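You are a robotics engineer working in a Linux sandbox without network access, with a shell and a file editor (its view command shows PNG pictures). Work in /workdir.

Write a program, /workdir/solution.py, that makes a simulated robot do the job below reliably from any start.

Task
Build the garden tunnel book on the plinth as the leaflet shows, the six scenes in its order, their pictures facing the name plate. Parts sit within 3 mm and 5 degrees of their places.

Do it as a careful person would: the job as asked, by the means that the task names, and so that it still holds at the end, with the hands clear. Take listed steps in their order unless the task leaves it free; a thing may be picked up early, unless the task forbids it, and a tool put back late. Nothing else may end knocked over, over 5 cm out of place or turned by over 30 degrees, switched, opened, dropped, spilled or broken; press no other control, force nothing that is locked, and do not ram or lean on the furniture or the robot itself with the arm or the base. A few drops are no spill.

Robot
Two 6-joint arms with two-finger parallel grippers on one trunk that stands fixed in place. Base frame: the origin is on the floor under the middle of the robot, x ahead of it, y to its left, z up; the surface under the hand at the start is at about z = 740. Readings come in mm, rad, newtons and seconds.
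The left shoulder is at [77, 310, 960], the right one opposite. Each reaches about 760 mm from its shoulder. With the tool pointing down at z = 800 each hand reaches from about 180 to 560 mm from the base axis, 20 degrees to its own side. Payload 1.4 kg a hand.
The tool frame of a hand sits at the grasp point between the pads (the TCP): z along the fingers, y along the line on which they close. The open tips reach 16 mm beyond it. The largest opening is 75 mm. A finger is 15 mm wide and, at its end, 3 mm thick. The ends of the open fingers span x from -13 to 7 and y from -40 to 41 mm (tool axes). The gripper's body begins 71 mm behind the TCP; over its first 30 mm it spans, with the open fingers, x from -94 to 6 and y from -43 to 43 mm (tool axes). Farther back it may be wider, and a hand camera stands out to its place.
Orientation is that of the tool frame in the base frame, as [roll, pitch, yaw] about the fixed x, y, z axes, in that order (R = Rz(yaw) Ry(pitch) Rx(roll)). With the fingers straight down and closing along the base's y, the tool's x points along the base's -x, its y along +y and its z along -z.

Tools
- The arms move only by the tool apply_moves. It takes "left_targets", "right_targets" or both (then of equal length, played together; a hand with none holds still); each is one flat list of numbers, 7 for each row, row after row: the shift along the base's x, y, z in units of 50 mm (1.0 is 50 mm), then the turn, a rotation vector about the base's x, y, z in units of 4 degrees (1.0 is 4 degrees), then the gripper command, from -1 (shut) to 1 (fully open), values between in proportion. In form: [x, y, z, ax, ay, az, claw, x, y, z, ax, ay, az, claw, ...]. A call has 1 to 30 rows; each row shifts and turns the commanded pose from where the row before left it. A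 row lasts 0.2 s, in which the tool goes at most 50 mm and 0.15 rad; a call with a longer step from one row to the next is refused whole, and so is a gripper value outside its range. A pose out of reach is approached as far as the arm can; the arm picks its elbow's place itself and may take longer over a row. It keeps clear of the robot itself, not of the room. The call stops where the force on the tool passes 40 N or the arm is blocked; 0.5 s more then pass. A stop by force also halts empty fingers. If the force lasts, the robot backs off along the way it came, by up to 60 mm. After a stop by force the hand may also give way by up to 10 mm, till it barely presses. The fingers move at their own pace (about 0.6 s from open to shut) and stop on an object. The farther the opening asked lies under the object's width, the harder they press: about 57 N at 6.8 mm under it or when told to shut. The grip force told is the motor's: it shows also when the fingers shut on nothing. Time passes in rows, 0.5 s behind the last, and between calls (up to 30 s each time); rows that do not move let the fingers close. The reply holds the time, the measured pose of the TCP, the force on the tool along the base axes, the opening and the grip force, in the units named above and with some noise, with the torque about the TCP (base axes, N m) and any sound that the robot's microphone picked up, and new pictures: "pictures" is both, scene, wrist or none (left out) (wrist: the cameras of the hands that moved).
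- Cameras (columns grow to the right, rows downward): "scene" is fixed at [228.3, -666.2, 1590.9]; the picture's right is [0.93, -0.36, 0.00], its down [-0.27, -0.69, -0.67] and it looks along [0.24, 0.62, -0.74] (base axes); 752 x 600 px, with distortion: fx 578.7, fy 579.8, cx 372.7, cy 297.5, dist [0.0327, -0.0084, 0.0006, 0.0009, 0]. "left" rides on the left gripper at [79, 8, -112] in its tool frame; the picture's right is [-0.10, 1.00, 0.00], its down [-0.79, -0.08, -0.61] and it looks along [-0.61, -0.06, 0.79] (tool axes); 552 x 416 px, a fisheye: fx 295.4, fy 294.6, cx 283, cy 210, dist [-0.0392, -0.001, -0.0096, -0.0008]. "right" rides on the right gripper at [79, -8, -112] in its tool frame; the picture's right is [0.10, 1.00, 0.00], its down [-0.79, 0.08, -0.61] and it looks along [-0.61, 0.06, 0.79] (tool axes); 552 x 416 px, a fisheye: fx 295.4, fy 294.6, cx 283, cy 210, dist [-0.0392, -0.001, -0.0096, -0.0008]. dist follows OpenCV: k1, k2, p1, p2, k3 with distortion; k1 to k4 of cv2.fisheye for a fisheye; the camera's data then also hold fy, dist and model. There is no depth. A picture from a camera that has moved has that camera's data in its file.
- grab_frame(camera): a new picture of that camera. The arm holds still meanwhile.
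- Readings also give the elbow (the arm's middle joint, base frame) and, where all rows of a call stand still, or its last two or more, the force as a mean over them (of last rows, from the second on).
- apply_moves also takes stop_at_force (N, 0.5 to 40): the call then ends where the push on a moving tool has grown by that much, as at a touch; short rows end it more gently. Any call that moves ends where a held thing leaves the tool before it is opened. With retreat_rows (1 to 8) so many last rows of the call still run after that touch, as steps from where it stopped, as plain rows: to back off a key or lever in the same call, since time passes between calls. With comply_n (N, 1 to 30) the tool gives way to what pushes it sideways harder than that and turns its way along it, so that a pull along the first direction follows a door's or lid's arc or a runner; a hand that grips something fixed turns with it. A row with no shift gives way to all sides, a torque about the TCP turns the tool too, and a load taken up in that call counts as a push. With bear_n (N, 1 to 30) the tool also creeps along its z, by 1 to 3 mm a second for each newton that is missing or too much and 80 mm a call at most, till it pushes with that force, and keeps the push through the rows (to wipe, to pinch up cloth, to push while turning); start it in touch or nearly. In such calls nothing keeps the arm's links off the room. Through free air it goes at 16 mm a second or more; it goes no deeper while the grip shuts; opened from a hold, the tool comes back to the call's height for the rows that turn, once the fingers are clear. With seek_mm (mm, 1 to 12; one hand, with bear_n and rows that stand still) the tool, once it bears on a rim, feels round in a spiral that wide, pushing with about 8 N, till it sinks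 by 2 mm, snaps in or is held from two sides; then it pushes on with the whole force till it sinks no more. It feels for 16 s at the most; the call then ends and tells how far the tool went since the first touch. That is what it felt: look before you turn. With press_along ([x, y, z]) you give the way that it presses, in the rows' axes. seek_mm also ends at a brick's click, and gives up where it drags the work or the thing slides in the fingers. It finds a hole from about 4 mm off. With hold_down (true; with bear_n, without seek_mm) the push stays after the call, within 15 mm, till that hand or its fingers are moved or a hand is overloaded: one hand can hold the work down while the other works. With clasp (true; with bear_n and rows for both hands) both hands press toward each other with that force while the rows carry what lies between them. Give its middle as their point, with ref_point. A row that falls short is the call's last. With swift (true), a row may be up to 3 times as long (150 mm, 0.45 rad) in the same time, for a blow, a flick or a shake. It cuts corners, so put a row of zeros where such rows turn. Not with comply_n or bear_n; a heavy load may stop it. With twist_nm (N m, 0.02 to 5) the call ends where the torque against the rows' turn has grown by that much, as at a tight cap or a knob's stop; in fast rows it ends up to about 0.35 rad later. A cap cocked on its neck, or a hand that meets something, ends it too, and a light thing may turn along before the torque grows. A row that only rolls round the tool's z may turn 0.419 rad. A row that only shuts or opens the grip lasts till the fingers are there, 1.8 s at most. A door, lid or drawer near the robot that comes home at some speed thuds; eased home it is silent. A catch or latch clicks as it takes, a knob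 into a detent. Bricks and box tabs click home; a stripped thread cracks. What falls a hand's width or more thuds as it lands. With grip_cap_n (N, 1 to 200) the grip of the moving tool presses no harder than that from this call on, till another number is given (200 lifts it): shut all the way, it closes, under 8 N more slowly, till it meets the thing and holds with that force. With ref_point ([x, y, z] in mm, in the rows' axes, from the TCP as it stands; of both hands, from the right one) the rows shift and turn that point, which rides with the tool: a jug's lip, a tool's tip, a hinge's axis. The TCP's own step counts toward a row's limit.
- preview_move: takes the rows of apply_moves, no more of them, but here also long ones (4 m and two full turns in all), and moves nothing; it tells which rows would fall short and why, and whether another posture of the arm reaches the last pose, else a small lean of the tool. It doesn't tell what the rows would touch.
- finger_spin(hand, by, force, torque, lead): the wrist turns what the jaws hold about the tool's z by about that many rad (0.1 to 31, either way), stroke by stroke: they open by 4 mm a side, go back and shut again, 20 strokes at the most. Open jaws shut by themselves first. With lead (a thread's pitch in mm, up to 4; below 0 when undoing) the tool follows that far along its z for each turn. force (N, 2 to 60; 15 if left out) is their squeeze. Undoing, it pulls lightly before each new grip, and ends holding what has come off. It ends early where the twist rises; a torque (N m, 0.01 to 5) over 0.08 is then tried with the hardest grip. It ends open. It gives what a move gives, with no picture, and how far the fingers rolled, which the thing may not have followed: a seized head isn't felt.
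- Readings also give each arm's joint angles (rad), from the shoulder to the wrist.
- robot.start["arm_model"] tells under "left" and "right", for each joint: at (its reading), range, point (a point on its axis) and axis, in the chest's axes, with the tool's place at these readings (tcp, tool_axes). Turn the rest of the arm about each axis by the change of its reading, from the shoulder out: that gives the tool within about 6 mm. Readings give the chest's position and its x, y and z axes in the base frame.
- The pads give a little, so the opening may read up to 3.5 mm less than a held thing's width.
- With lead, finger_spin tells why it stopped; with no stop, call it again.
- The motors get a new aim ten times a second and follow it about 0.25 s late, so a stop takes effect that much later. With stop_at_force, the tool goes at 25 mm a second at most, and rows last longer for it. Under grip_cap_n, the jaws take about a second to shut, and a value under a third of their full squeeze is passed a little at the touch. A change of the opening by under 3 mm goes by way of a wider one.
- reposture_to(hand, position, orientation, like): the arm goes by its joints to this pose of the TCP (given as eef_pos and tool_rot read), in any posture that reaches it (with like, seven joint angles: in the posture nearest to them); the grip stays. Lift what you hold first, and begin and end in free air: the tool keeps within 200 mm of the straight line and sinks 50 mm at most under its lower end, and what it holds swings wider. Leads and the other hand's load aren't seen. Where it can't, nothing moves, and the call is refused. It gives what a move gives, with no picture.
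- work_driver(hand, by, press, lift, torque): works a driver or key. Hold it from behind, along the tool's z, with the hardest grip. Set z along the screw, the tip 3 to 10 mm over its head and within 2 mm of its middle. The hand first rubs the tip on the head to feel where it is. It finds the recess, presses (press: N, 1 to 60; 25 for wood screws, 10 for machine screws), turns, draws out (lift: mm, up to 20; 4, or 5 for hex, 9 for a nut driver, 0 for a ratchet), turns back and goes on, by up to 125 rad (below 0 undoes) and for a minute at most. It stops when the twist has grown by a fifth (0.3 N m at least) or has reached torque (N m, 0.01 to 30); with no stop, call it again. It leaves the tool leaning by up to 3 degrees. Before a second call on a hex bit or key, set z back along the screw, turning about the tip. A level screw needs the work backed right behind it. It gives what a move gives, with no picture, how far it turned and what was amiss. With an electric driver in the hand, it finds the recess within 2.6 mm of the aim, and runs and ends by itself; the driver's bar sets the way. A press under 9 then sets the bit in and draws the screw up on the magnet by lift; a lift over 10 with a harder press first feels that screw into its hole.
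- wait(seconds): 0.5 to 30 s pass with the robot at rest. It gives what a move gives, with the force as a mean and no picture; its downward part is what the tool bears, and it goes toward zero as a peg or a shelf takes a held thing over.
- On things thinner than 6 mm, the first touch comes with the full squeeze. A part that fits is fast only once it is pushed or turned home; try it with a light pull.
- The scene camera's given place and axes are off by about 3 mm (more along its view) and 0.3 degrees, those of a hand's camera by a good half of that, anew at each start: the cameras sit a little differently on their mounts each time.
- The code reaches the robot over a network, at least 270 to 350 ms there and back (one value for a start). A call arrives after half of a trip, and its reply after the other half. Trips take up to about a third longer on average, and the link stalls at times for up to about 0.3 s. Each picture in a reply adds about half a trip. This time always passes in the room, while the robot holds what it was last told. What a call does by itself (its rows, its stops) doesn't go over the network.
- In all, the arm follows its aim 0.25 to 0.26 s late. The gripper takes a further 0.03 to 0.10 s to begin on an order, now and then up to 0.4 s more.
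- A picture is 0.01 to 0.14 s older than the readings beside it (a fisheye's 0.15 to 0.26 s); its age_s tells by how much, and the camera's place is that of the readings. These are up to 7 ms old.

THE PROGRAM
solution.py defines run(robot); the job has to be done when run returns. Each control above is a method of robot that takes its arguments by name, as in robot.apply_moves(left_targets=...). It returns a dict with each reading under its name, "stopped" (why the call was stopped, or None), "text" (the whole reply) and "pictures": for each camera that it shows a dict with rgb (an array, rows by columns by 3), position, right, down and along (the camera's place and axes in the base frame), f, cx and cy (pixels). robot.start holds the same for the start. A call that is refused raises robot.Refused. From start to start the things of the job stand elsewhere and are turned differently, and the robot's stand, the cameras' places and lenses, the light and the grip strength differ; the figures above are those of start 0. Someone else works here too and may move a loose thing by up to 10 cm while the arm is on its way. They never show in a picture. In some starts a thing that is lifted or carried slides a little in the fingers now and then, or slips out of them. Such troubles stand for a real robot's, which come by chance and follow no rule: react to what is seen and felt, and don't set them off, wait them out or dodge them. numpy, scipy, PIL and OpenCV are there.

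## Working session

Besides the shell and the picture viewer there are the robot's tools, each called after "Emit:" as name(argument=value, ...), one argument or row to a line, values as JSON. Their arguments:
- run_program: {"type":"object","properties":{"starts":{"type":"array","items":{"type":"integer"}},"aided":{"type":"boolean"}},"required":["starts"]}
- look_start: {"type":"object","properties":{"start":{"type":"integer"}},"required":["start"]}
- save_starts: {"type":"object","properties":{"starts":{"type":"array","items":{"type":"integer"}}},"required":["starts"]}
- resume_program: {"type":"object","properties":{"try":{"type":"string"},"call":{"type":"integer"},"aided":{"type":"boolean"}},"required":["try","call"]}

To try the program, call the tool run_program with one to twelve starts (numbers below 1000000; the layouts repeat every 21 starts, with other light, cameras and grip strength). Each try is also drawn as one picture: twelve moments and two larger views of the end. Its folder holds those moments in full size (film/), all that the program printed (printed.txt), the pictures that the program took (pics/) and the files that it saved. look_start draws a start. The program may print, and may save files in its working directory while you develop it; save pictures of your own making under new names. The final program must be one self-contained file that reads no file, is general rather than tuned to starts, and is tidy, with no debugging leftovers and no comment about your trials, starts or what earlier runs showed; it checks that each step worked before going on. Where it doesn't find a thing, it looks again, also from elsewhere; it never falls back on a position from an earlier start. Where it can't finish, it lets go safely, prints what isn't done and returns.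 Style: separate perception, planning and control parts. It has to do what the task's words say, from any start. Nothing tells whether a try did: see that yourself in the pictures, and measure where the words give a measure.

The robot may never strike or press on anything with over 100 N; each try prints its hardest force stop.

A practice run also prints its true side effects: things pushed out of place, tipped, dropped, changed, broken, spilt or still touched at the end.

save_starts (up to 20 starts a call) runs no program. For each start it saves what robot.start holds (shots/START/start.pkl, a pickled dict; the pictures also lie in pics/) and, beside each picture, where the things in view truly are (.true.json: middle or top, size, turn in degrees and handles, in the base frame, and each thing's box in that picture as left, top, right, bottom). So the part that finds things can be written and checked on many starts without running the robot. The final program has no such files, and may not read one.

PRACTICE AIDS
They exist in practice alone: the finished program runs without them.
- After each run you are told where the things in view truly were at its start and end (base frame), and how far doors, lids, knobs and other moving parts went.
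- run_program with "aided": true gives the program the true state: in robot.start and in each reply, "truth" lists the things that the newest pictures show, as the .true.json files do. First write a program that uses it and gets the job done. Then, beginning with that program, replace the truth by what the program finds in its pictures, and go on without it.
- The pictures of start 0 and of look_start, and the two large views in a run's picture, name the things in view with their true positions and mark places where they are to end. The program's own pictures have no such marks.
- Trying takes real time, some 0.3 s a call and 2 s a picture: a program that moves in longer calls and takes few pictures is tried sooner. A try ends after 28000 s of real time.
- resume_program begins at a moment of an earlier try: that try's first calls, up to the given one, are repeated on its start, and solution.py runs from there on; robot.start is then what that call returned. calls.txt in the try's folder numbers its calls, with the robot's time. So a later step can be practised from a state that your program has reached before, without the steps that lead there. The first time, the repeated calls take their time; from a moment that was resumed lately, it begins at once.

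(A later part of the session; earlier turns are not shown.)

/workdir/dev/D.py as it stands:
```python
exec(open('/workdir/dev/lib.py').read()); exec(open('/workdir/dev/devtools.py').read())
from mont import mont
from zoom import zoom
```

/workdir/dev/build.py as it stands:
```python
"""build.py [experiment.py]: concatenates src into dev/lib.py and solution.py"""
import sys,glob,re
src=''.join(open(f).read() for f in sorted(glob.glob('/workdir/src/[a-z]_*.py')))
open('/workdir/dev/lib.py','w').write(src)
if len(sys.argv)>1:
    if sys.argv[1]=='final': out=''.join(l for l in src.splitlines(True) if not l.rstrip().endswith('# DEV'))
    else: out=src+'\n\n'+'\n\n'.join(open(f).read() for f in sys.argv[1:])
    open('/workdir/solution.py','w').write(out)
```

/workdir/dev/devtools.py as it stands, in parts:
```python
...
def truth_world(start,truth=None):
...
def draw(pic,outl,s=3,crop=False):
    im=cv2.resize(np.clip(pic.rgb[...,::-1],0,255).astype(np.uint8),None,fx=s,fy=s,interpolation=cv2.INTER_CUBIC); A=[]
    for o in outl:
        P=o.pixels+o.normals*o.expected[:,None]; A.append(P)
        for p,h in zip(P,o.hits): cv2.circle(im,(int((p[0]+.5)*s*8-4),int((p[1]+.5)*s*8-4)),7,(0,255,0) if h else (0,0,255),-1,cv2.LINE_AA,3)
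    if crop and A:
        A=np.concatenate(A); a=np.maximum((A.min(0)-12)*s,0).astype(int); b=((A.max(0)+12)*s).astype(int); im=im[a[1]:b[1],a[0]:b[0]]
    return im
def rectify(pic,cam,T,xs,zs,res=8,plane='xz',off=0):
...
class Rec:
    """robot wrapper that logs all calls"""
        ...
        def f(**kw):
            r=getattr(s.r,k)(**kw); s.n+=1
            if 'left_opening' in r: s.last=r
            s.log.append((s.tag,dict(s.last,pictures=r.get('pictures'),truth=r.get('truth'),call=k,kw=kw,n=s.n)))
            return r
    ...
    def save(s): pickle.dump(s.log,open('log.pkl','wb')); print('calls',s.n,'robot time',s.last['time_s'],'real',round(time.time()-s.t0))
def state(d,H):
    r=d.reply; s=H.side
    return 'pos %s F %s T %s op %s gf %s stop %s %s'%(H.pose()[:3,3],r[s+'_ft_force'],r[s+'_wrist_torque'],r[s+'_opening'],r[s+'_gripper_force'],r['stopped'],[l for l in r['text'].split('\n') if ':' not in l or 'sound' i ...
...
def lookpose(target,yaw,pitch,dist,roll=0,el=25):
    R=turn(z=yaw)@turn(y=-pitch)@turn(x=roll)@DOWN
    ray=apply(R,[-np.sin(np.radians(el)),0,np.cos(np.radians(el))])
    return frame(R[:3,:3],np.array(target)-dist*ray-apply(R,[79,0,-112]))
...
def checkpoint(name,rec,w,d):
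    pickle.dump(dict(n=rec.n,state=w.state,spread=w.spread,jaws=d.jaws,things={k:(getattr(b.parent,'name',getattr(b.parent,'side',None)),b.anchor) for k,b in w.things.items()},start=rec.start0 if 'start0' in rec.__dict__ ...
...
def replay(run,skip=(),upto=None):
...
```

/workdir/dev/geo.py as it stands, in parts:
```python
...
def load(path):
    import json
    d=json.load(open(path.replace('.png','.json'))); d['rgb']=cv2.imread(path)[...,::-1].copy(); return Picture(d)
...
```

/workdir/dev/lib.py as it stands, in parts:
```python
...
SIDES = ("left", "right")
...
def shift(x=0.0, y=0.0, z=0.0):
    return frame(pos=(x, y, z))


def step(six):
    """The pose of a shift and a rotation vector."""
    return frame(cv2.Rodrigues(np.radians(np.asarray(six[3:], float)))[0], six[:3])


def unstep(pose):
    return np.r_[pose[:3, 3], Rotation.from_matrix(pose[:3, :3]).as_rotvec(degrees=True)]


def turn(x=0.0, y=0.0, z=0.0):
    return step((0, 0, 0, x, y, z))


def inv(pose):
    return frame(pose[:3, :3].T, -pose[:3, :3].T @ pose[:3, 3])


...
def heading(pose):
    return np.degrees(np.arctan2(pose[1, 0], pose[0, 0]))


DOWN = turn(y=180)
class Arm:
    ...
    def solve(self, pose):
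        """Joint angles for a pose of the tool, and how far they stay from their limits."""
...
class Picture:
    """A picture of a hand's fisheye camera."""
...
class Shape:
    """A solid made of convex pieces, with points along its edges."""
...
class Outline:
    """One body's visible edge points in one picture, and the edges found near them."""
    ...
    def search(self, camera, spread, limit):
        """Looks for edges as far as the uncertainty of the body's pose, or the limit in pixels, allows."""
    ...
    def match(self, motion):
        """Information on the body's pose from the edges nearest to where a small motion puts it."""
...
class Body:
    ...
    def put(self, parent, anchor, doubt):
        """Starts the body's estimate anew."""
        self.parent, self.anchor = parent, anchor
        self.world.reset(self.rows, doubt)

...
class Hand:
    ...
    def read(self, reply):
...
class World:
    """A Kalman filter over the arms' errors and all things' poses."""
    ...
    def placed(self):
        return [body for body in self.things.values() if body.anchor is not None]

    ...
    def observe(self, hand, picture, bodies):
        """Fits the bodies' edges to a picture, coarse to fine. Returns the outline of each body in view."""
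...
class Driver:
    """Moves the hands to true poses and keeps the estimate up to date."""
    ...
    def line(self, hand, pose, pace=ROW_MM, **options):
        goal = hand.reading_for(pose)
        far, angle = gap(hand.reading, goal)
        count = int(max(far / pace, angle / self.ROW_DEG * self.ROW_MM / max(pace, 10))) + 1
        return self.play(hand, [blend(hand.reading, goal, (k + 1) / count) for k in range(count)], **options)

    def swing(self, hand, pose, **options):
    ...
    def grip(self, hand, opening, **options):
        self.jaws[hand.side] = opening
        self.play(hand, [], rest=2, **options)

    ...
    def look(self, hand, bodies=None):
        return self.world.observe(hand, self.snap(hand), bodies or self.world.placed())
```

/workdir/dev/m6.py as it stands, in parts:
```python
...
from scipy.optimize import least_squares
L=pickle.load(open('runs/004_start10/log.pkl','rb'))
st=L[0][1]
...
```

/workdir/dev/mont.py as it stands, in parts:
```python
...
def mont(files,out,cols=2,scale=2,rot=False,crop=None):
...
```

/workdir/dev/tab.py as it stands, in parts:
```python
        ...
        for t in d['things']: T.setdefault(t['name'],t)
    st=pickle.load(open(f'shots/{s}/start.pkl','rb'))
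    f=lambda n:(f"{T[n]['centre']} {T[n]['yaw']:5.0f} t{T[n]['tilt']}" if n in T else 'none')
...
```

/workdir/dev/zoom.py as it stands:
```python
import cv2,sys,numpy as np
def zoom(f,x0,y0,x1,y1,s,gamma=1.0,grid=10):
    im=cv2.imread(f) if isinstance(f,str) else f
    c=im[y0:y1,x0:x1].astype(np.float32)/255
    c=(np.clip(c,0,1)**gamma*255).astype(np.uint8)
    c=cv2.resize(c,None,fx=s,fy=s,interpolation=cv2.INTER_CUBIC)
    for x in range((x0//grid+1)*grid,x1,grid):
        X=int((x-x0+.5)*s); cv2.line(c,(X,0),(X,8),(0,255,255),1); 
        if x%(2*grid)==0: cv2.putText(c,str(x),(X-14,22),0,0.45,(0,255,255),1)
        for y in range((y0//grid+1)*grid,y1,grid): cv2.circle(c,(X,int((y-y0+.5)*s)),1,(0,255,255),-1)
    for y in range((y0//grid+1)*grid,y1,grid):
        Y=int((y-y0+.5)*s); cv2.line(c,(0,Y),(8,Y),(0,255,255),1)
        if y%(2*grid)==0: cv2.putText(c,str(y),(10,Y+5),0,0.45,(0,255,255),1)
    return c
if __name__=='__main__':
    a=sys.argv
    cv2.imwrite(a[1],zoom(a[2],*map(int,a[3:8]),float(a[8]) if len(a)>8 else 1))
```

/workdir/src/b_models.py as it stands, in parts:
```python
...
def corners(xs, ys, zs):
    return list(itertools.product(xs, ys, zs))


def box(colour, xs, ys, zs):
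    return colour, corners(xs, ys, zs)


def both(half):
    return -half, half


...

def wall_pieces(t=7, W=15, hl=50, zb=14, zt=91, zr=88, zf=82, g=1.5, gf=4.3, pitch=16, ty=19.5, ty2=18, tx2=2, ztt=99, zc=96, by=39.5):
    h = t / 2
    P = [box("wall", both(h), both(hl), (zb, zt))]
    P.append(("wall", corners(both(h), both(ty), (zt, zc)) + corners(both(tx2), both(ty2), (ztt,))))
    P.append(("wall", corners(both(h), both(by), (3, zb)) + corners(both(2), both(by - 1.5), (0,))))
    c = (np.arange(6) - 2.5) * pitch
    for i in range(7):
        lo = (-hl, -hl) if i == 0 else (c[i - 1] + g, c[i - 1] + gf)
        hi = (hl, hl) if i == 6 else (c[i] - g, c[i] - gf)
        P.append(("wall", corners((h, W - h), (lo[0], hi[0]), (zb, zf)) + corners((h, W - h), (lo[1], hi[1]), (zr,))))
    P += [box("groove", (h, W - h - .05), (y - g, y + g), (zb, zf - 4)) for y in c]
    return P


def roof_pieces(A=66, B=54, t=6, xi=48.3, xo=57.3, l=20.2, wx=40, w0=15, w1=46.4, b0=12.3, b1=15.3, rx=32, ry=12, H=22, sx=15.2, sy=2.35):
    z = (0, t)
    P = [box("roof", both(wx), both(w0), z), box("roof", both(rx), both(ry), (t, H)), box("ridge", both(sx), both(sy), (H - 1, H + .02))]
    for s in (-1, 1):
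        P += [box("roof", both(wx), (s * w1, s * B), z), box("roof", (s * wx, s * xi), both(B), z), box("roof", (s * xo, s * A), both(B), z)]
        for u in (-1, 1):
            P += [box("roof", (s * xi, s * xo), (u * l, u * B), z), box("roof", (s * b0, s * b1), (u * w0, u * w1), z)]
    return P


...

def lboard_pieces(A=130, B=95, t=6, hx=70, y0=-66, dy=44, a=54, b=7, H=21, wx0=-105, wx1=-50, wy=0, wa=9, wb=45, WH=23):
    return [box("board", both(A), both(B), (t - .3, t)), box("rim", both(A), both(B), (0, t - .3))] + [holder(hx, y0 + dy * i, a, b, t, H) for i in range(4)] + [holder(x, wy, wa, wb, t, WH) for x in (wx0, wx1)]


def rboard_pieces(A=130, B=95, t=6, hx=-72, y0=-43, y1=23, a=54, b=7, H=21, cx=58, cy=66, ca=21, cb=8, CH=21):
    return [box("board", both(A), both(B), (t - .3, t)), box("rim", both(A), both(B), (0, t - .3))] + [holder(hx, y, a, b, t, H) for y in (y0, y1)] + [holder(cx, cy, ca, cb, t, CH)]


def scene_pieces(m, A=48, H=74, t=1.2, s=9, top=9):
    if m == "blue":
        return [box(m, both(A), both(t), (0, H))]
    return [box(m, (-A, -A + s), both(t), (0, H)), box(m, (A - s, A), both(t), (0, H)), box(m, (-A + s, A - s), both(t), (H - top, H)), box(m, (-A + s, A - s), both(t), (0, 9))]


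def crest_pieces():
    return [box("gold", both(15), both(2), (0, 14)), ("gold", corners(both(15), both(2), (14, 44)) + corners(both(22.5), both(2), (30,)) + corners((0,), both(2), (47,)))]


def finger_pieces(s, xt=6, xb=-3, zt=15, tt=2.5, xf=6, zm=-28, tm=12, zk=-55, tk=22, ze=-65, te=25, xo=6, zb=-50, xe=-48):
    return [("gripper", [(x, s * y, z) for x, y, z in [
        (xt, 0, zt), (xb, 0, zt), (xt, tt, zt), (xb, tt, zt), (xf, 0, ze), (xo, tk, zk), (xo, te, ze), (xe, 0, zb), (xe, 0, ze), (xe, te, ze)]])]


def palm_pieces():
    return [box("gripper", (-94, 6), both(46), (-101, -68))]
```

View /workdir/dev/v/a.png

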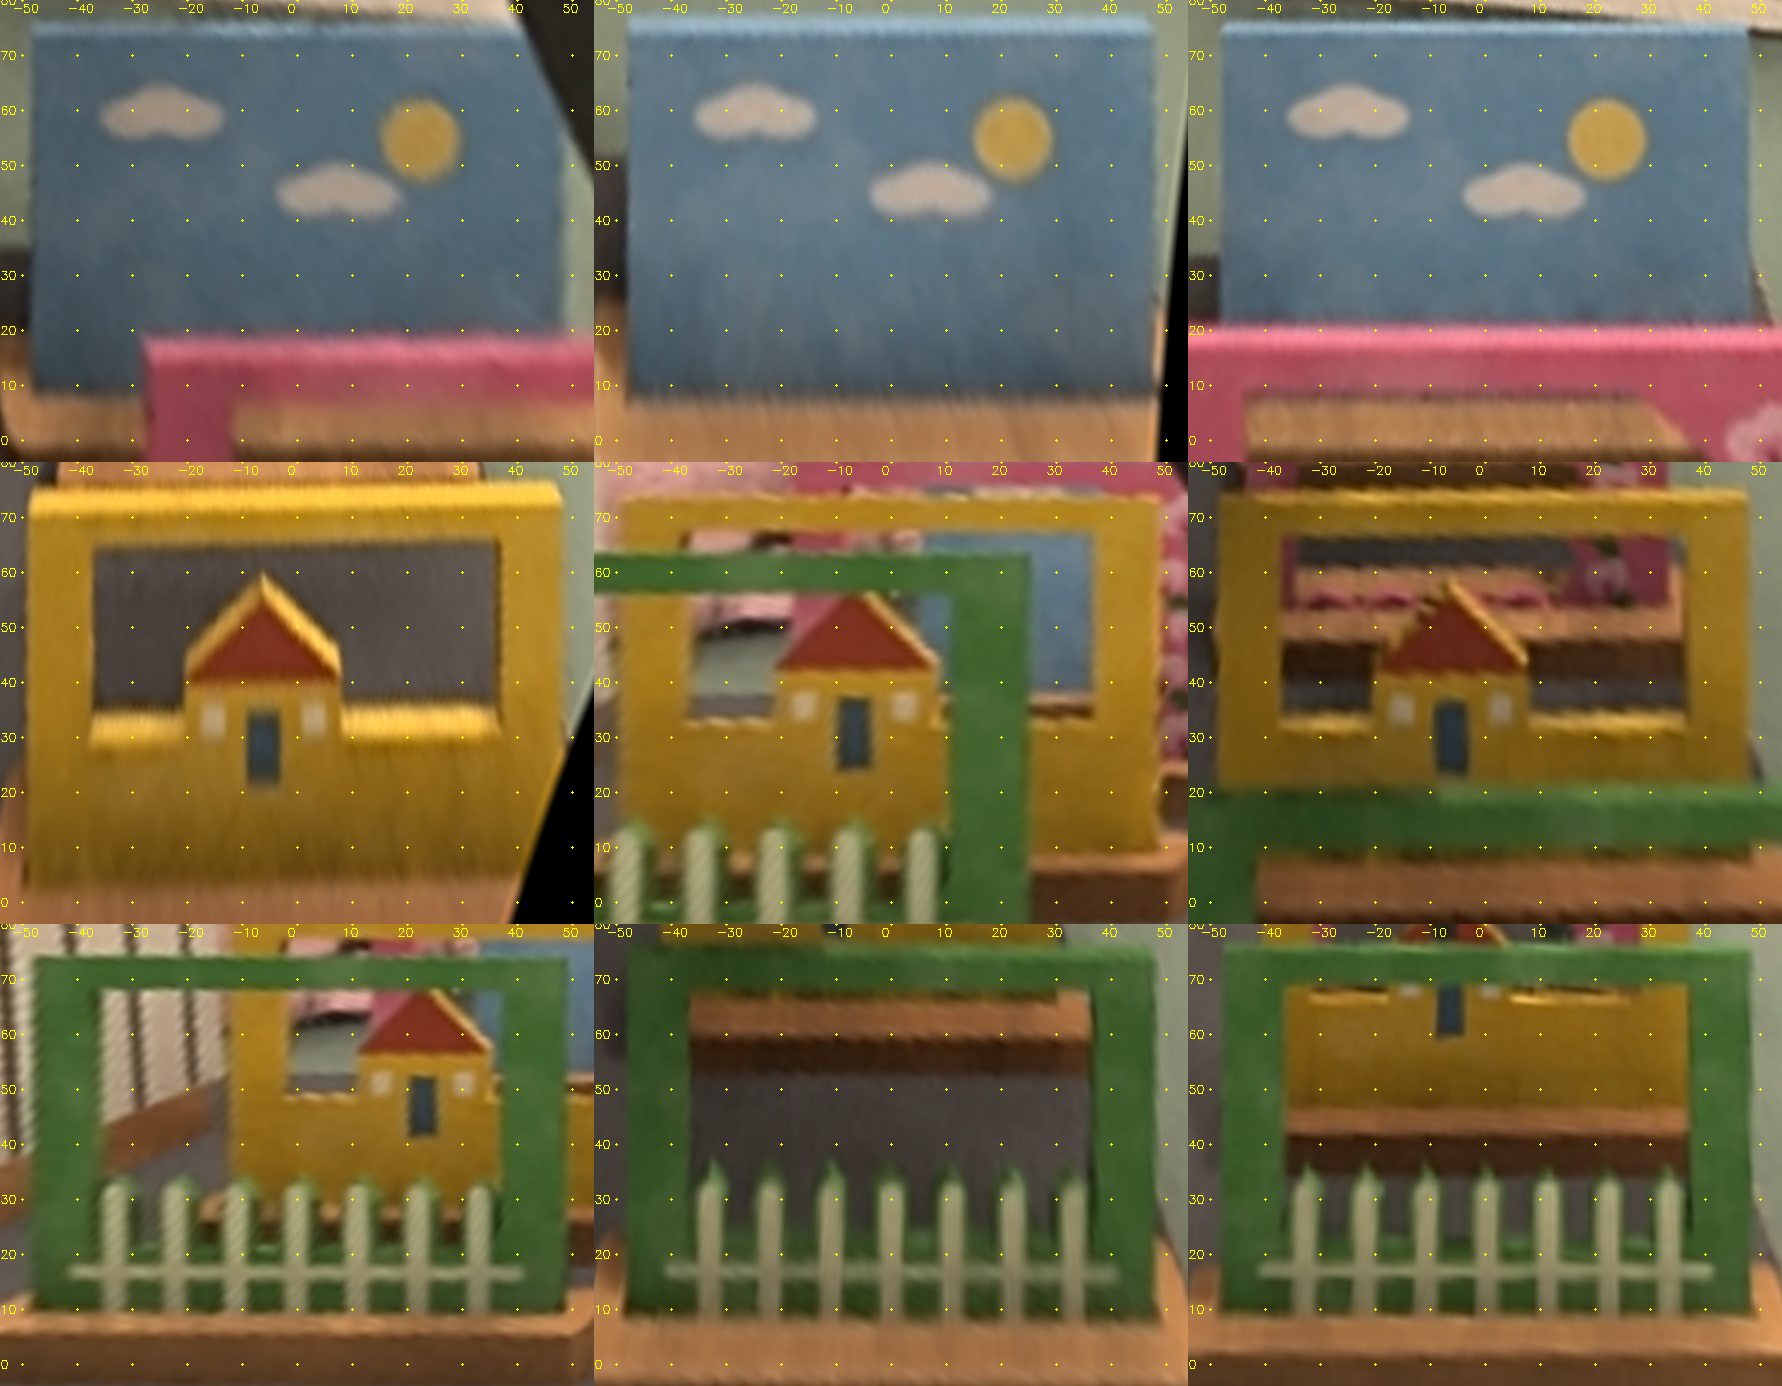

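View /workdir/dev/v/b.png

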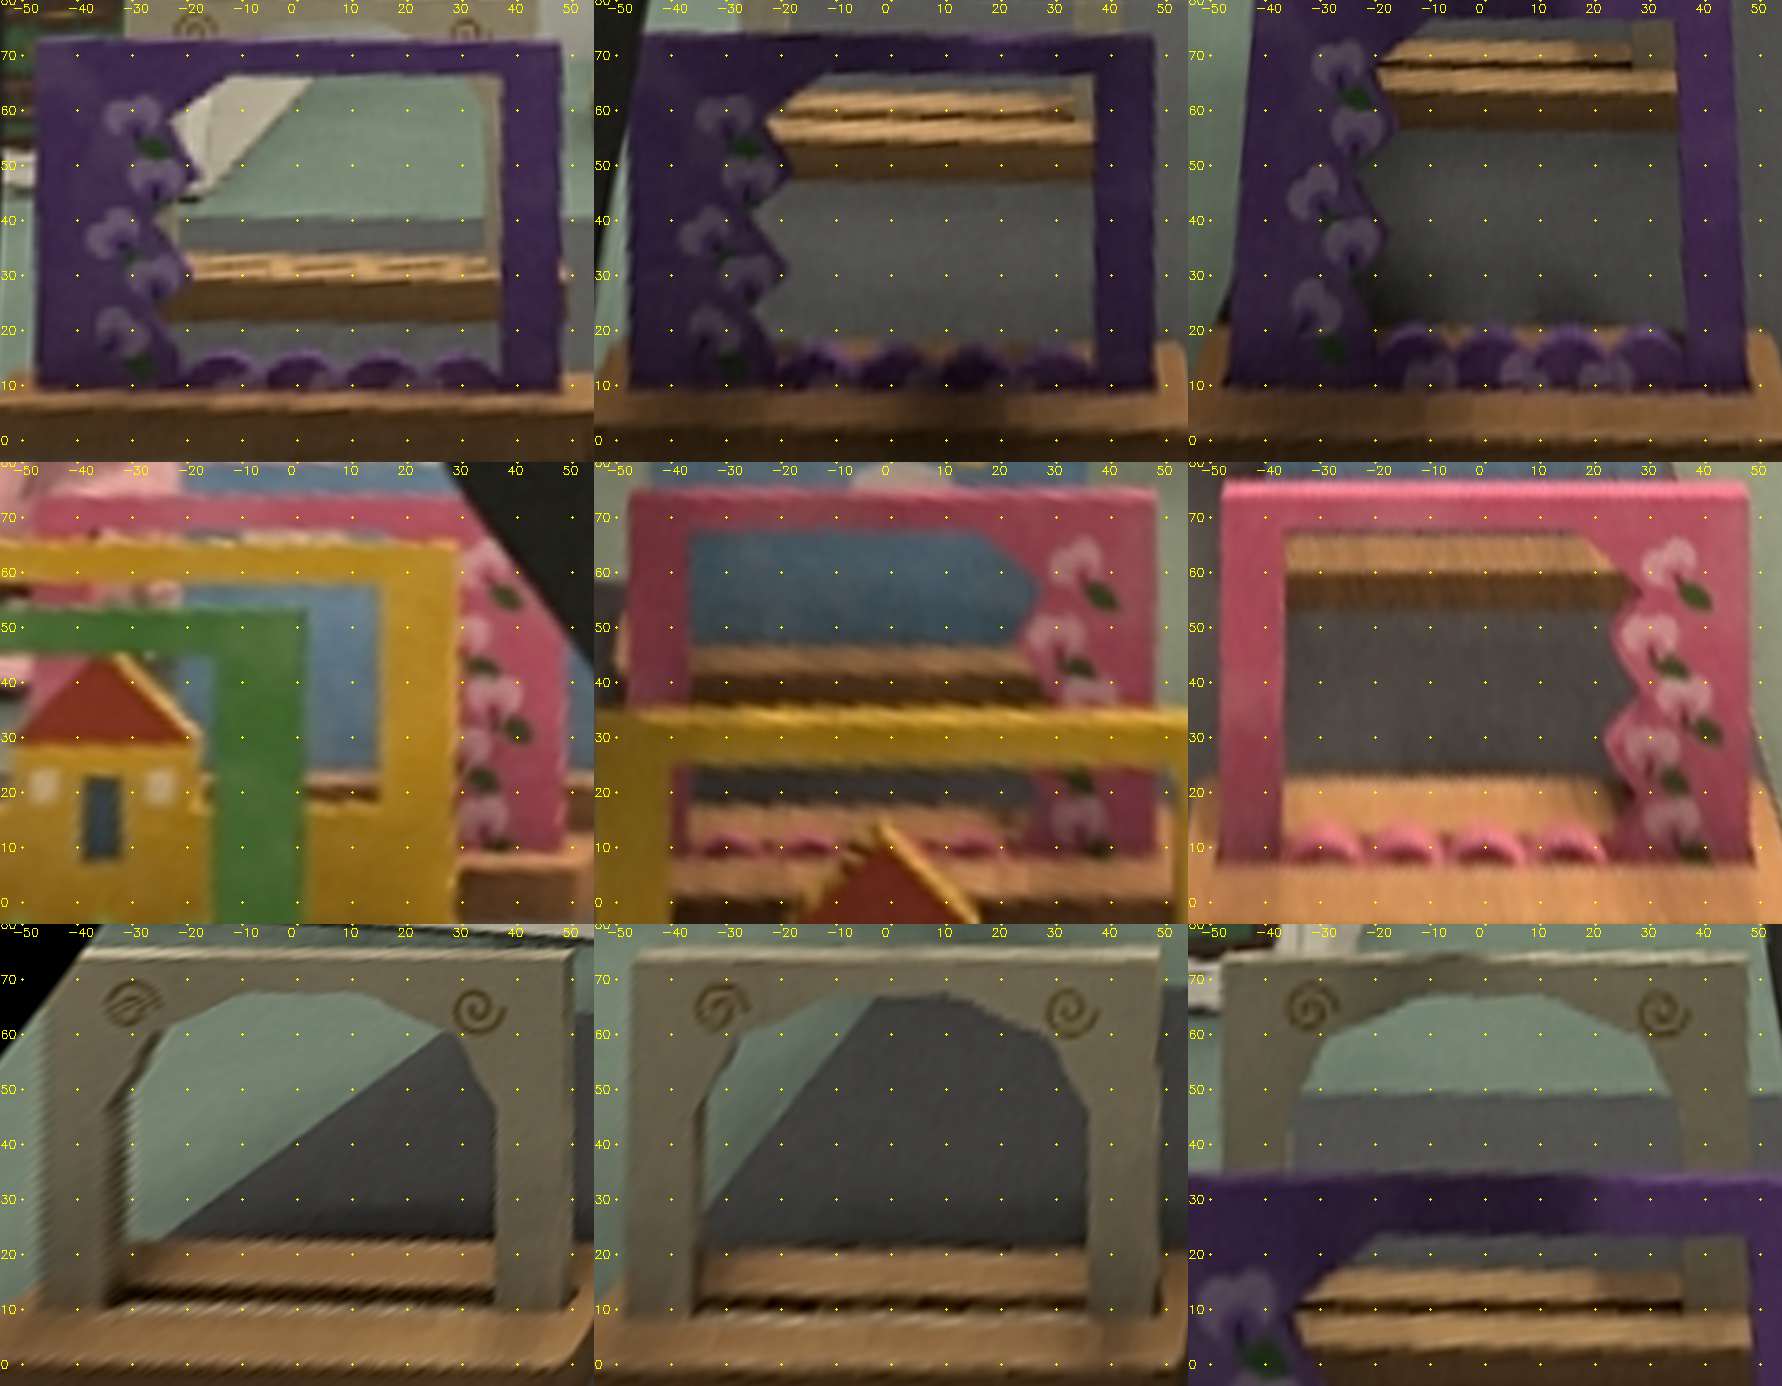

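```bash
cd /workdir; python - <<'E'
import re
s=open('src/b_models.py').read()
a=s.index('def scene_pieces'); b=s.index('def crest_pieces')
s=s[:a]+'''def sheet(colour, outline, half):
    return colour, [(x, y, z) for x, z in outline for y in both(half)]


def scene_pieces(colour, A=48, H=73.6, t=1.1, s=37, top=67):
    if colour == "blue":
        return [box(colour, both(A), both(t), (0, H))]
    sill = dict(yellow=32, green=21).get(colour, 10)
    cutouts = dict(
        yellow=[[(-20, 32), (-20, 42), (-6, 56), (8, 42), (8, 32)]],
        green=[[(x - 2.5, 21), (x - 2.5, 31), (x, 34), (x + 2.5, 31), (x + 2.5, 21)] for x in range(-33, 34, 11)],
        purple=[[(-s, 10), (-22, 10), (-22, 58), (-12, top), (-s, top)]],
        pink=[[(s, 10), (25, 10), (26, 58), (17, top), (s, top)]],
        cream=[[(k * x, z) for x, z in part] for k in (-1, 1)
               for part in ([(s, 44), (29, 60), (s, 60)], [(s, 60), (29, 60), (12, top), (s, top)])])
    return [box(colour, (-A, -s), both(t), (0, H)), box(colour, (s, A), both(t), (0, H)),
            box(colour, both(s), both(t), (top, H)), box(colour, both(s), both(t), (0, sill)),
            *(sheet(colour, outline, t) for outline in cutouts[colour])]


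'''+s[b:]
open('src/b_models.py','w').write(s)
E
cat >> dev/devtools.py <<'E'
import inspect
def defaults(fn): return {k:float(v.default) for k,v in inspect.signature(fn).parameters.items() if v.default is not inspect._empty}
class Fixed:
    def __init__(s,shape,T,name=''): s.shape,s.T,s.name=shape,T,name
    def pose(s): return s.T
def refine(fn,names,free,w,V,par=None,iters=4,sd=(.5,.5,.5,.4,.4,.4),arg=lambda n:(),limit=(2.5,1.6,1,.7,.6,.6),prior=.03):
    par=dict(defaults(fn),**(par or {})); shapes={n:b.shape for n,b in w.things.items()}; X={}
    for it in range(iters):
        H=np.eye(len(free))*prior; g=np.zeros(len(free)); sc=[]; dP={}; out=[]
        for n in names:
            sh=shapes[n]=Shape(fn(*arg(n),**par)); tg=np.array(sh.tags)
            def pts(p):
                Vx=[np.array(v,float) for _,v in fn(*arg(n),**p)]
                return np.array([Vx[ip][a]*(1-t)+Vx[ip][b]*t for ip,a,b,t in sh.tags])
            p0=pts(par); dP[n]=np.stack([(pts(dict(par,**{k:par[k]+.01}))-p0)/.01 for k in free],-1)
        for iv,v in enumerate(V):
            solids=[(shapes.get(n) or v['shapes'][n],T) for n,T in v['poses'].items()]
            for n in names:
                if n not in v['poses'] or np.linalg.norm(v['poses'][n][:3,3]-v['cam'][:3,3])>380: continue
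                x=X.get((iv,n),np.zeros(6)); M=shift(*shapes[n].middle)
                b=Fixed(shapes[n],v['poses'][n]@M@step(x)@inv(M),n); S=[(sh,b.T if T is v['poses'][n] else T) for sh,T in solids]
                o=Outline(b,v['pic'],v['cam'],S,v['mask']&(not n.startswith('finger')))
                if len(o.index)<20: continue
                o.search(v['cam'],np.eye(6)*100,limit[it]); dx=np.zeros(6); Pi=np.diag(1/np.square(sd))
                for k in range(4):
                    A,p=o.match(dx); dx=np.linalg.solve(A+Pi,p-Pi@x)
                X[iv,n]=x+dx; sc.append((o.score,len(o.index))); out.append((v,o))
                if o.score<.25: continue
                r=o.found-o.slopes@dx; wt=o.good*o.share/(1+(r/o.width)**2)**2/(2*o.width)**2
                Jd=np.einsum('nc,nck->nk',o.slopes[:,:3],dP[n][o.index]); Jc=o.slopes; Hc=np.linalg.inv((Jc.T*wt)@Jc+Pi); C=(Jc.T*wt)@Jd
                H+=(Jd.T*wt)@Jd-C.T@Hc@C; g+=(Jd.T*wt)@r
        d=np.linalg.solve(H,g)
        for k,x in zip(free,d): par[k]+=x
        sc=np.array(sc)
    print(fn.__name__,'score %.3f'%(sc[:,0]@sc[:,1]/sc[:,1].sum()),', '.join('%s=%.2f(%.2f)'%(k,par[k],s) for k,s in zip(free,np.sqrt(np.diag(np.linalg.inv(H))))))
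    return par,out
def showfit(out,path,n=6,cols=3,s=4):
    from mont import mont
    out=sorted(out,key=lambda x:-x[1].share.sum())[:2*n:2]
    mont([draw(v['pic'],[o],s,True) for v,o in out],path,cols,1)
E
python dev/build.py; cat > dev/t2.py <<'E'
from D import *
w,V=replay('runs/006_start10'); w2,V2=replay('runs/004_start10'); V+=V2
refine(lboard_pieces,['lboard'],'A B t hx y0 dy a b H wx0 wx1 wy wa wb WH'.split(),w,V,sd=(.3,.3,.3,.1,.1,.1))
refine(rboard_pieces,['rboard'],'A B t hx y0 y1 a b H cx cy ca cb CH'.split(),w,V,sd=(.3,.3,.3,.1,.1,.1))
refine(scene_pieces,'blue yellow green pink cream'.split(),'A H t s top'.split(),w,V,arg=lambda n:(n,),sd=(.3,.3,.3,.2,.2,.2))
refine(roof_pieces,['roof'],'A B t xi xo l wx w0 w1 b0 b1 rx ry H sx sy'.split(),w,V)
p,out=refine(wall_pieces,['wall1','wall2'],'t W hl zt zr zf g gf pitch ty ty2 tx2 ztt zc'.split(),w,V,sd=(.7,.7,.7,.3,.3,.3))
showfit(out,'dev/v/a.png')
E
python dev/t2.py
```

```text
lboard_pieces score 0.811 A=130.10(0.10), B=94.92(0.06), t=6.92(0.14), hx=69.90(0.12), y0=-66.10(0.09), dy=43.98(0.04), a=54.76(0.11), b=7.57(0.05), H=17.68(0.16), wx0=-105.51(0.22), wx1=-49.87(0.19), wy=-0.43(0.44), wa=9.69(0.16), wb=45.97(0.44), WH=29.18(2.26)
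rboard_pieces score 0.914 A=129.91(0.10), B=94.96(0.08), t=6.52(0.11), hx=-72.31(0.15), y0=-43.48(0.10), y1=22.45(0.11), a=54.62(0.13), b=7.61(0.05), H=16.99(0.15), cx=58.21(0.17), cy=65.79(0.35), ca=21.77(0.15), cb=8.09(0.33), CH=18.62(0.24)
scene_pieces score 0.702 A=48.01(0.05), H=73.58(0.08), t=1.15(0.03), s=36.90(0.08), top=67.31(0.11)
roof_pieces score 0.837 A=65.91(0.09), B=54.13(0.08), t=5.92(0.08), xi=48.32(0.14), xo=57.41(0.10), l=20.57(0.14), wx=40.25(0.08), w0=15.03(0.08), w1=46.90(0.09), b0=12.36(0.09), b1=15.54(0.08), rx=31.70(0.15), ry=11.98(0.07), H=21.84(0.13), sx=15.27(0.22), sy=2.33(0.09)
wall_pieces score 0.837 t=8.00(0.09), W=15.16(0.08), hl=49.94(0.09), zt=90.59(0.20), zr=86.77(0.19), zf=82.05(0.25), g=1.63(0.03), gf=3.99(0.06), pitch=16.00(0.03), ty=19.90(0.14), ty2=17.61(0.27), tx2=2.14(0.07), ztt=100.84(0.21), zc=96.75(0.24)
```

View /workdir/dev/v/a.png

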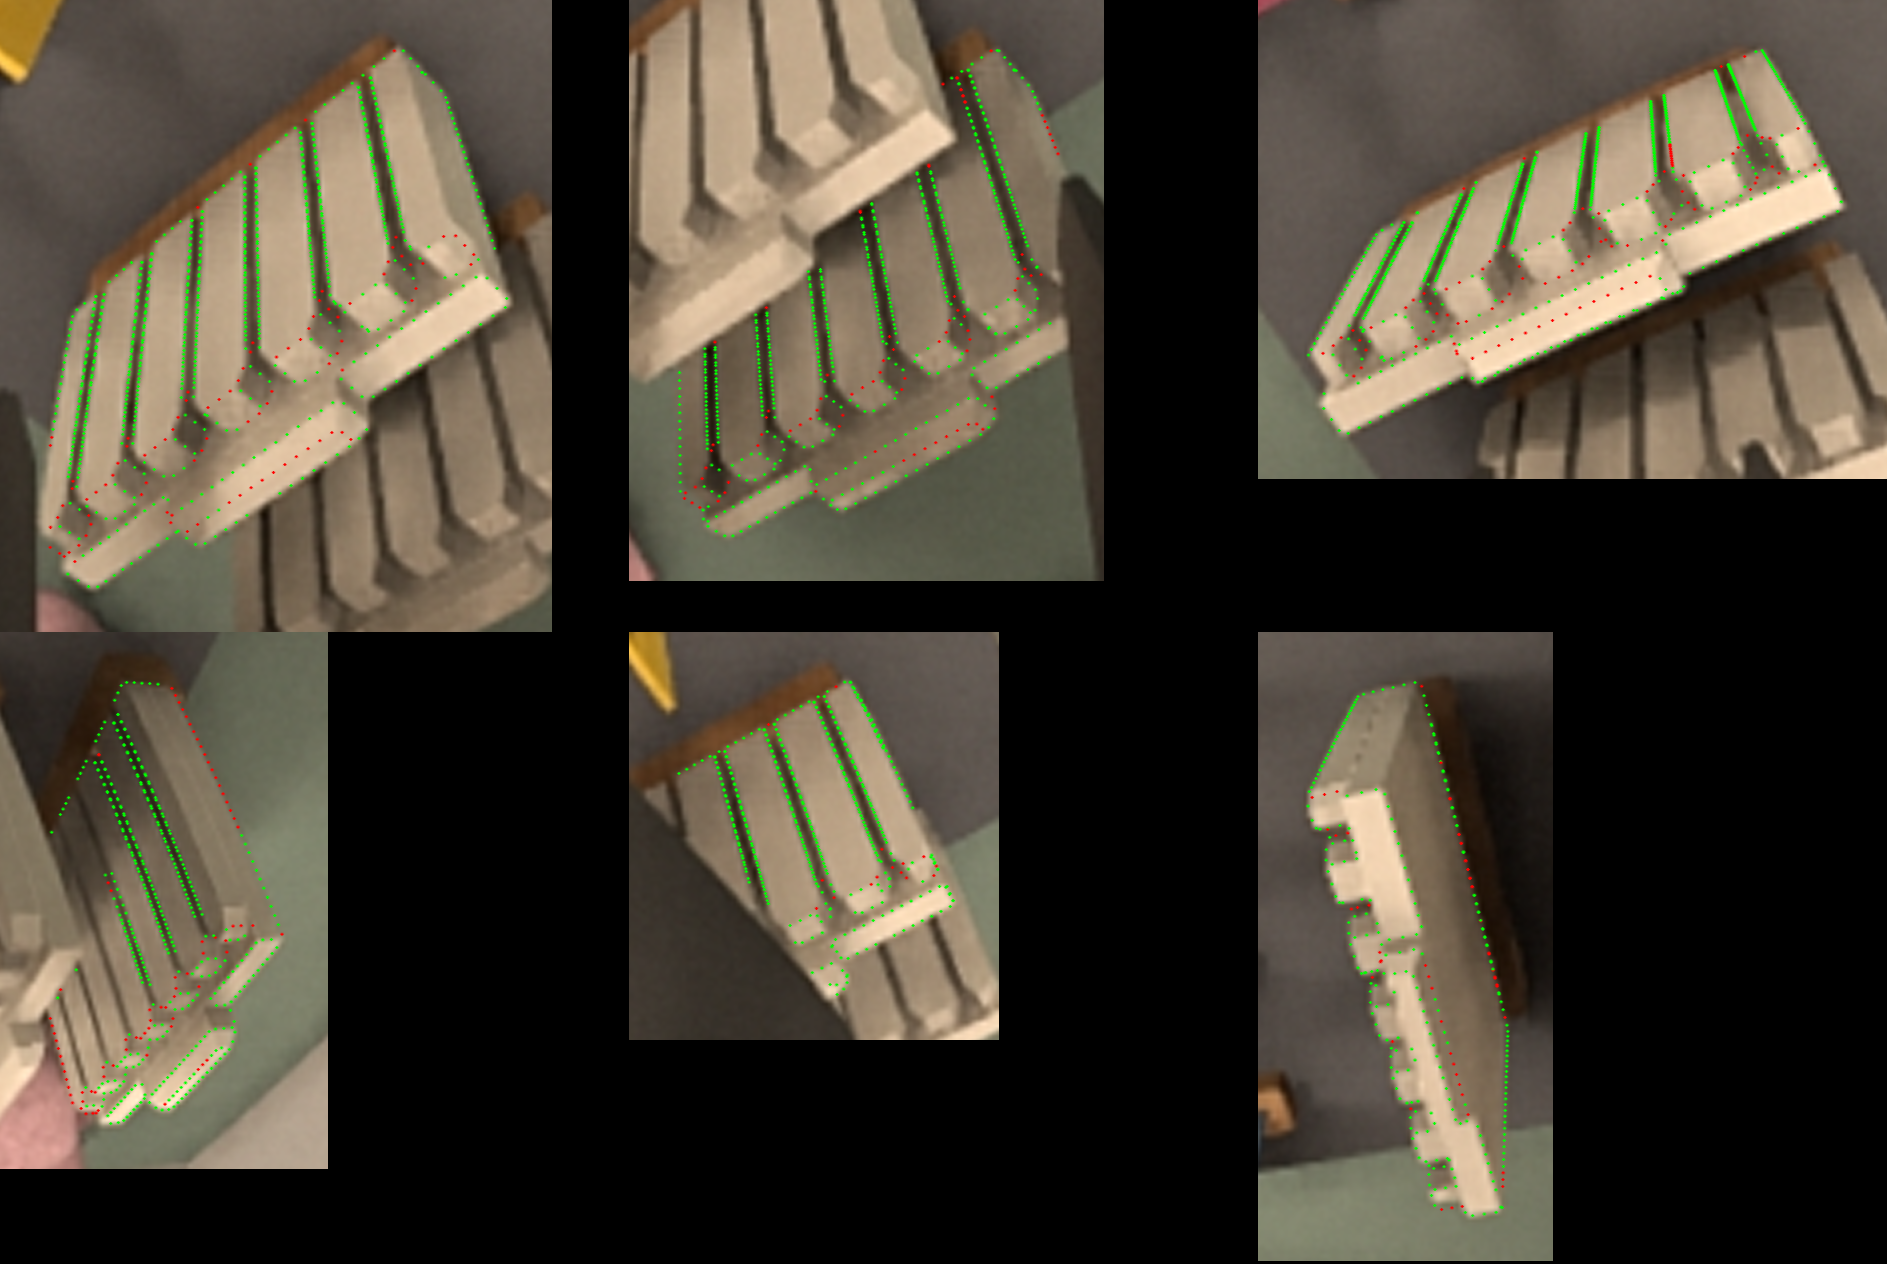

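```bash
cd /workdir; python - <<'E'
s=open('src/b_models.py').read()
s=s.replace("t=7, W=15, hl=50, zb=14, zt=91, zr=88, zf=82, g=1.5, gf=4.3, pitch=16, ty=19.5, ty2=18, tx2=2, ztt=99, zc=96, by=39.5","t=8, W=15, hl=50, zb=14, zt=90, zr=86, zf=81.4, g=1.6, gf=4.0, pitch=16, ty=20, ty2=17.6, tx2=2.1, ztt=100, zc=96, by=39.5, he=48")
s=s.replace("lo = (-hl, -hl)","lo = (-hl, -he)").replace("hi = (hl, hl)","hi = (hl, he)")
s=s.replace("A=130, B=95, t=6, hx=70, y0=-66, dy=44, a=54, b=7, H=21, wx0=-105, wx1=-50, wy=0, wa=9, wb=45, WH=23","A=130, B=95, t=6.7, hx=70, y0=-66, dy=44, a=54.7, b=7.6, H=17.3, wx0=-105.3, wx1=-50, wy=0, wa=9.7, wb=46, WH=23")
s=s.replace("A=130, B=95, t=6, hx=-72, y0=-43, y1=23, a=54, b=7, H=21, cx=58, cy=66, ca=21, cb=8, CH=21","A=130, B=95, t=6.7, hx=-72.3, y0=-43.5, y1=22.5, a=54.7, b=7.6, H=17.3, cx=58.2, cy=65.8, ca=21.8, cb=8.1, CH=19")
s=s.replace("A=66, B=54, t=6, xi=48.3, xo=57.3, l=20.2, wx=40, w0=15, w1=46.4, b0=12.3, b1=15.3, rx=32, ry=12, H=22, sx=15.2, sy=2.35","A=66, B=54, t=6, xi=48.4, xo=57.4, l=20.6, wx=40.2, w0=15, w1=46.9, b0=12.4, b1=15.5, rx=31.8, ry=12, H=22, sx=15.3, sy=2.35")
open('src/b_models.py','w').write(s)
E
cat > dev/e2.py <<'E'
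def run(robot):
    rec=Rec(robot); w=truth_world(robot.start); d=Driver(rec,w); L,R=w.hands['left'],w.hands['right']; Th=w.things
    try:
        for H in (L,R): w.observe(H,Picture(robot.start['pictures'][H.side]),w.placed())
        homeL,homeR=L.pose(),R.pose(); P=Th['plinth']; LB=Th['lboard']
        def view(H,T,tag):
            rec.tag=tag; d.swing(H,T,rest=1); o=d.look(H)
        c=P.pose()[:3,3]
        view(R,lookpose(c,70,0,280),'cal'); view(R,lookpose(c,0,10,280),'cal')
        G=lambda:P.pose()@shift(65.5,0,31)@turn(z=90)@DOWN
        d.jaws['right']=22; view(R,shift(z=40)@G(),'above'); d.line(R,shift(z=16)@G(),pace=10,rest=1); d.look(R)
        d.line(R,shift(z=15)@G(),rest=1); print('pre',unstep(inv(G())@R.pose()))
        d.line(R,G(),pace=4,rest=1,stop_at_force=12); print(state(d,R)); d.look(R)
        d.grip(R,0); print(state(d,R)); d.look(R); print(unstep(inv(G())@R.pose()))
        checkpoint('rim',rec,w,d)
        rel=inv(R.pose())@P.pose()
        for tgt in (shift(390,11,740)@turn(z=-93),shift(350,11,740)@turn(z=-93),shift(350,-20,740)@turn(z=-93),shift(350,0,740)@turn(z=-70),shift(340,0,740)@turn(z=-48)):
            d.line(R,tgt@inv(rel),pace=6,rest=1); print(state(d,R))
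            T=R.pose()@rel; P.put(None,shift(*T[:2,3],740)@turn(z=heading(T)),(6,6,.1,.05,.05,6)); o=d.look(R); print(unstep(P.pose()),'slip',unstep(inv(T)@P.pose()),'%.2f'%o[P].score); rel=inv(R.pose())@P.pose()
        d.grip(R,22); d.line(R,shift(z=100)@R.pose()); d.swing(R,homeR)
        # board
        view(L,lookpose(LB.pose()[:3,3],0,15,300),'cal'); d.jaws['left']=0
        B=lambda x,z:LB.pose()@shift(x,-60,z)@turn(z=0)@turn(x=-10)@DOWN
        view(L,lookpose(LB.pose()[:3,3],-70,5,300),'cal')
        T=LB.pose()@shift(150,-70,18)@turn(z=90)@turn(y=-15)@DOWN
        view(L,shift(z=120)@T,'b'); d.line(L,T,pace=15,rest=1); d.look(L); d.line(L,T,rest=1); print(state(d,L))
        for k in range(4):
            stop=d.line(L,LB.anchor@shift(-12,0,0)@inv(LB.anchor)@L.pose(),pace=4,rest=1,stop_at_force=22); print(state(d,L))
            if stop: break
        d.line(L,shift(0,-10,120)@L.pose())
    finally: rec.save()
E
python dev/build.py dev/devtools.py dev/e2.py
```

```text
(no output)
```

Emit:
run_program(
  starts=[10],
  aided=true,
)

```text
start 10: the program ran to its end; ended at 76 s after 40 calls; force stops 0; side effects: none; picture: runs/007_start10/film.png
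truly, at the start (base frame, mm): weighted plinth middle [428.0, 11.0, 753.0], turned -93.0 degrees; grooved wall middle [535.0, 380.0, 799.0], turned -89.0 degrees; grooved wall middle [536.0, 325.0, 799.0], turned -89.0 degrees; blue sky scene middle [606.0, 210.0, 786.0], turned -89.0 degrees; yellow cottage scene middle [518.0, 209.0, 786.0], turned -89.0 degrees; green fence scene middle [474.0, 208.0, 786.0], turned -89.0 degrees; purple vine scene middle [484.0, -198.0, 786.0], turned -90.0 degrees; pink blossom scene middle [562.0, 209.0, 786.0], turned -89.0 degrees; cream arch scene middle [550.0, -198.0, 786.0], turned -90.0 degrees; pergola roof middle [393.0, -217.0, 756.0], turned -84.0 degrees; gold crest middle [596.0, -328.0, 772.0], turned -90.0 degrees; board for walls and scenes middle [537.0, 279.0, 751.0], turned -89.0 degrees; board for roof and scenes middle [530.0, -270.0, 750.0], turned -90.0 degrees
truly, at the end (base frame, mm): weighted plinth middle [337.0, -7.0, 753.0], turned -48.0 degrees; grooved wall middle [536.0, 389.0, 799.0], turned -90.0 degrees; grooved wall middle [536.0, 334.0, 799.0], turned -90.0 degrees; blue sky scene middle [607.0, 218.0, 786.0], turned -90.0 degrees; yellow cottage scene middle [519.0, 218.0, 786.0], turned -90.0 degrees; green fence scene middle [476.0, 220.0, 789.0], turned -89.0 degrees; purple vine scene middle [484.0, -198.0, 786.0], turned -90.0 degrees; pink blossom scene middle [563.0, 218.0, 786.0], turned -90.0 degrees; cream arch scene middle [550.0, -198.0, 786.0], turned -90.0 degrees; pergola roof middle [393.0, -217.0, 756.0], turned -84.0 degrees; gold crest middle [596.0, -328.0, 772.0], turned -90.0 degrees; board for walls and scenes middle [536.0, 289.0, 751.0], turned -90.0 degrees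; tunnel book leaflet middle [777.0, 55.0, 873.0], turned -95.0 degrees; pink t-shirt middle [782.0, 407.0, 773.0], its own corners (two of the hem, then the upper outer ends) [[716.0, 400.0, 741.0], [765.0, 405.0, 741.0], [816.0, 307.0, 741.0], [728.0, 479.0, 741.0]], the middle of its top edge [858.0, 394.0, 742.0], 19% lying open; board for roof and scenes middle [530.0, -270.0, 750.0], turned -90.0 degrees
pre [ -0.16   0.47 -14.49   0.25   0.09   0.06]
pos [424.8  -53.47 772.75] F [-0.4, -0.7, 0.5] T [-0.01, 0.01, -0.04] op 21.6 gf 0.0 stop None []
pos [425.24 -55.31 771.93] F [3.2, 1.6, 3.6] T [-0.18, -0.18, -0.04] op 16.6 gf 54.2 stop None []
[-0.43  0.01 -1.25 -0.04 -0.24 -0.15]
checkpoint rim call 13
pos [418.35 -53.07 770.35] F [10.8, -3.6, 5.7] T [0.19, 0.04, -0.05] op 16.6 gf 54.5 stop None []
[427.49  11.15 739.97  -0.02   0.02 -93.12] slip [ 0.95  2.48  1.27 -7.16 -0.12 -0.22] 0.86
pos [345.61 -50.55 771.12] F [10.0, 0.3, 5.8] T [-0.36, -0.01, -0.2] op 16.6 gf 54.0 stop None []
[354.1   15.19 740.    -0.01   0.02 -94.18] slip [-0.66  2.11  0.75 -0.82 -0.49 -0.44] 0.92
pos [335.4  -70.35 772.14] F [6.6, 9.0, -0.6] T [-0.5, -0.11, -0.02] op 17.3 gf 54.1 stop None []
[338.41  -1.57 740.01  -0.01   0.02 -92.77] slip [-1.19 -0.81 -3.79  2.67 -3.39  0.01] 0.84
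pos [344.6  -79.18 773.81] F [-4.0, 0.2, 0.0] T [-0.09, -0.14, -0.68] op 16.6 gf 53.8 stop None []
[326.32 -17.1  739.99  -0.01   0.01 -74.01] slip [-0.09  2.18  3.96  5.89  3.89 -0.79] 0.82
pos [380.01 -53.75 774.11] F [-4.0, -4.7, 0.4] T [0.15, -0.07, -0.69] op 16.6 gf 54.0 stop None []
[335.76  -6.92 740.    -0.01   0.01 -47.5 ] slip [ 1.06 -0.59 -0.2   0.93  0.26  0.04] 0.80
pos [468.47 128.78 756.65] F [-1.5, 1.4, 0.9] T [0.02, -0.01, -0.01] op 0.0 gf 40.9 stop None []
pos [466.16 139.57 755.84] F [2.9, -1.5, -0.8] T [0.05, 0.02, 0.01] op 0.0 gf 40.9 stop None []
pos [471.08 143.57 757.57] F [1.5, -4.7, 2.2] T [0.36, -0.07, -0.18] op 0.0 gf 40.5 stop None []
pos [476.88 149.09 761.56] F [0.3, -7.1, 3.2] T [0.53, -0.14, -0.23] op 0.0 gf 40.3 stop None []
pos [479.52 157.66 761.72] F [2.0, -8.6, 4.8] T [0.61, -0.2, -0.25] op 0.0 gf 39.9 stop None []
calls 40 robot time 76.1 real 134
```

```bash
cd /workdir; python - <<'E'
s=open('src/b_models.py').read()
a=s.index('def finger_pieces'); b=s.index('def palm_pieces')
s=s[:a]+'''def finger_pieces(s, x0=5, x1=6, x2=6, x3=6, z0=15, z1=-4, z2=-48, z3=-66, t0=2.5, t1=5.5, t2=21, t3=24, b0=-3, b1=-16, b2=-46, b3=-88, i0=0, i1=0, i2=0, i3=0):
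    cuts = [(z0, x0, b0, i0, t0), (z1, x1, b1, i1, t1), (z2, x2, b2, i2, t2), (z3, x3, b3, i3, t3)]
    rings = [corners((front, back), (s * inner, s * outer), (z,)) for z, front, back, inner, outer in cuts]
    return [("gripper", a + b) for a, b in zip(rings, rings[1:])]


'''+s[b:]
open('src/b_models.py','w').write(s)
E
python dev/build.py; cat > dev/t3.py <<'E'
from D import *
V=[]
for s in range(0,40):
    st=pickle.load(open(f'shots/{s}/start.pkl','rb')); w=World(st)
    for h in SIDES:
        H=w.hands[h]; V.append(dict(pic=Picture(st['pictures'][h]),cam=H.camera.pose(),mask=np.zeros((416,552),bool),poses={'finger-1':H.fingers[0].pose(),'finger1':H.fingers[1].pose()}))
w,V6=replay('runs/006_start10'); V2=[]
for v in V6:
    V2.append(dict(v,poses={'finger%d'%k:v['tool']@shift(y=k*v['op']/2) for k in (-1,1)}))
w.things={}
p,out=refine(finger_pieces,['finger-1','finger1'],'x0 x1 x2 x3 z1 z2 t0 t1 t2 t3 i0 i1 i2 i3'.split(),w,V+V2*2,arg=lambda n:(int(n[6:]),),sd=(.9,.9,.9,.15,.15,.15),iters=6,limit=(5,4,3,2,1,.7))
ims=[]
for i in (0,1,81,84,86,87):
    v=(V+V2)[i]; ims.append(draw(v['pic'],[o for vv,o in out if vv is v],2.2,True))
mont(ims,'dev/v/a.png',2,1)
# other hand
L=pickle.load(open('runs/006_start10/log.pkl','rb')); ims=[]
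for a,b in zip(V6,V6[1:]):
    if a['tag'].startswith('grip') and a['side']=='left' and b['side']=='right':
        T=a['tool']; c=(inv(T)@b['cam'])[:3,3]; print(a['tag'],c)
        if abs(c[1])>abs(c[0]): ims.append(rectify(b['pic'],b['cam'],T@turn(y=180),(-110,110),(-25,150),4,off=np.sign(c[1])*a['op']/2))
        else: ims.append(rectify(b['pic'],b['cam'],T@turn(y=180),(-110,110),(-25,150),4,plane='yz',off=0))
mont([(255*(i/255)**.55).astype(np.uint8) for i in ims[1:]],'dev/v/b.png',2,1)
E
python dev/t3.py
```

```text
finger_pieces score 0.362 x0=6.17(0.11), x1=4.70(0.27), x2=8.59(0.35), x3=4.87(0.13), z1=-7.48(0.38), z2=-52.59(0.35), t0=2.73(0.11), t1=7.53(0.21), t2=21.36(0.29), t3=24.49(0.10), i0=-0.11(0.07), i1=-1.28(0.09), i2=-0.73(0.10), i3=0.53(0.08)
grip-90_75 [-309.97   16.06 -113.73]
grip-135_75 [-306.66   64.82 -113.26]
grip0_75 [ -19.55 -308.13 -110.63]
grip0_10 [ -14.98 -310.95 -114.69]
grip45_10 [ 207.29 -230.48 -112.63]
```

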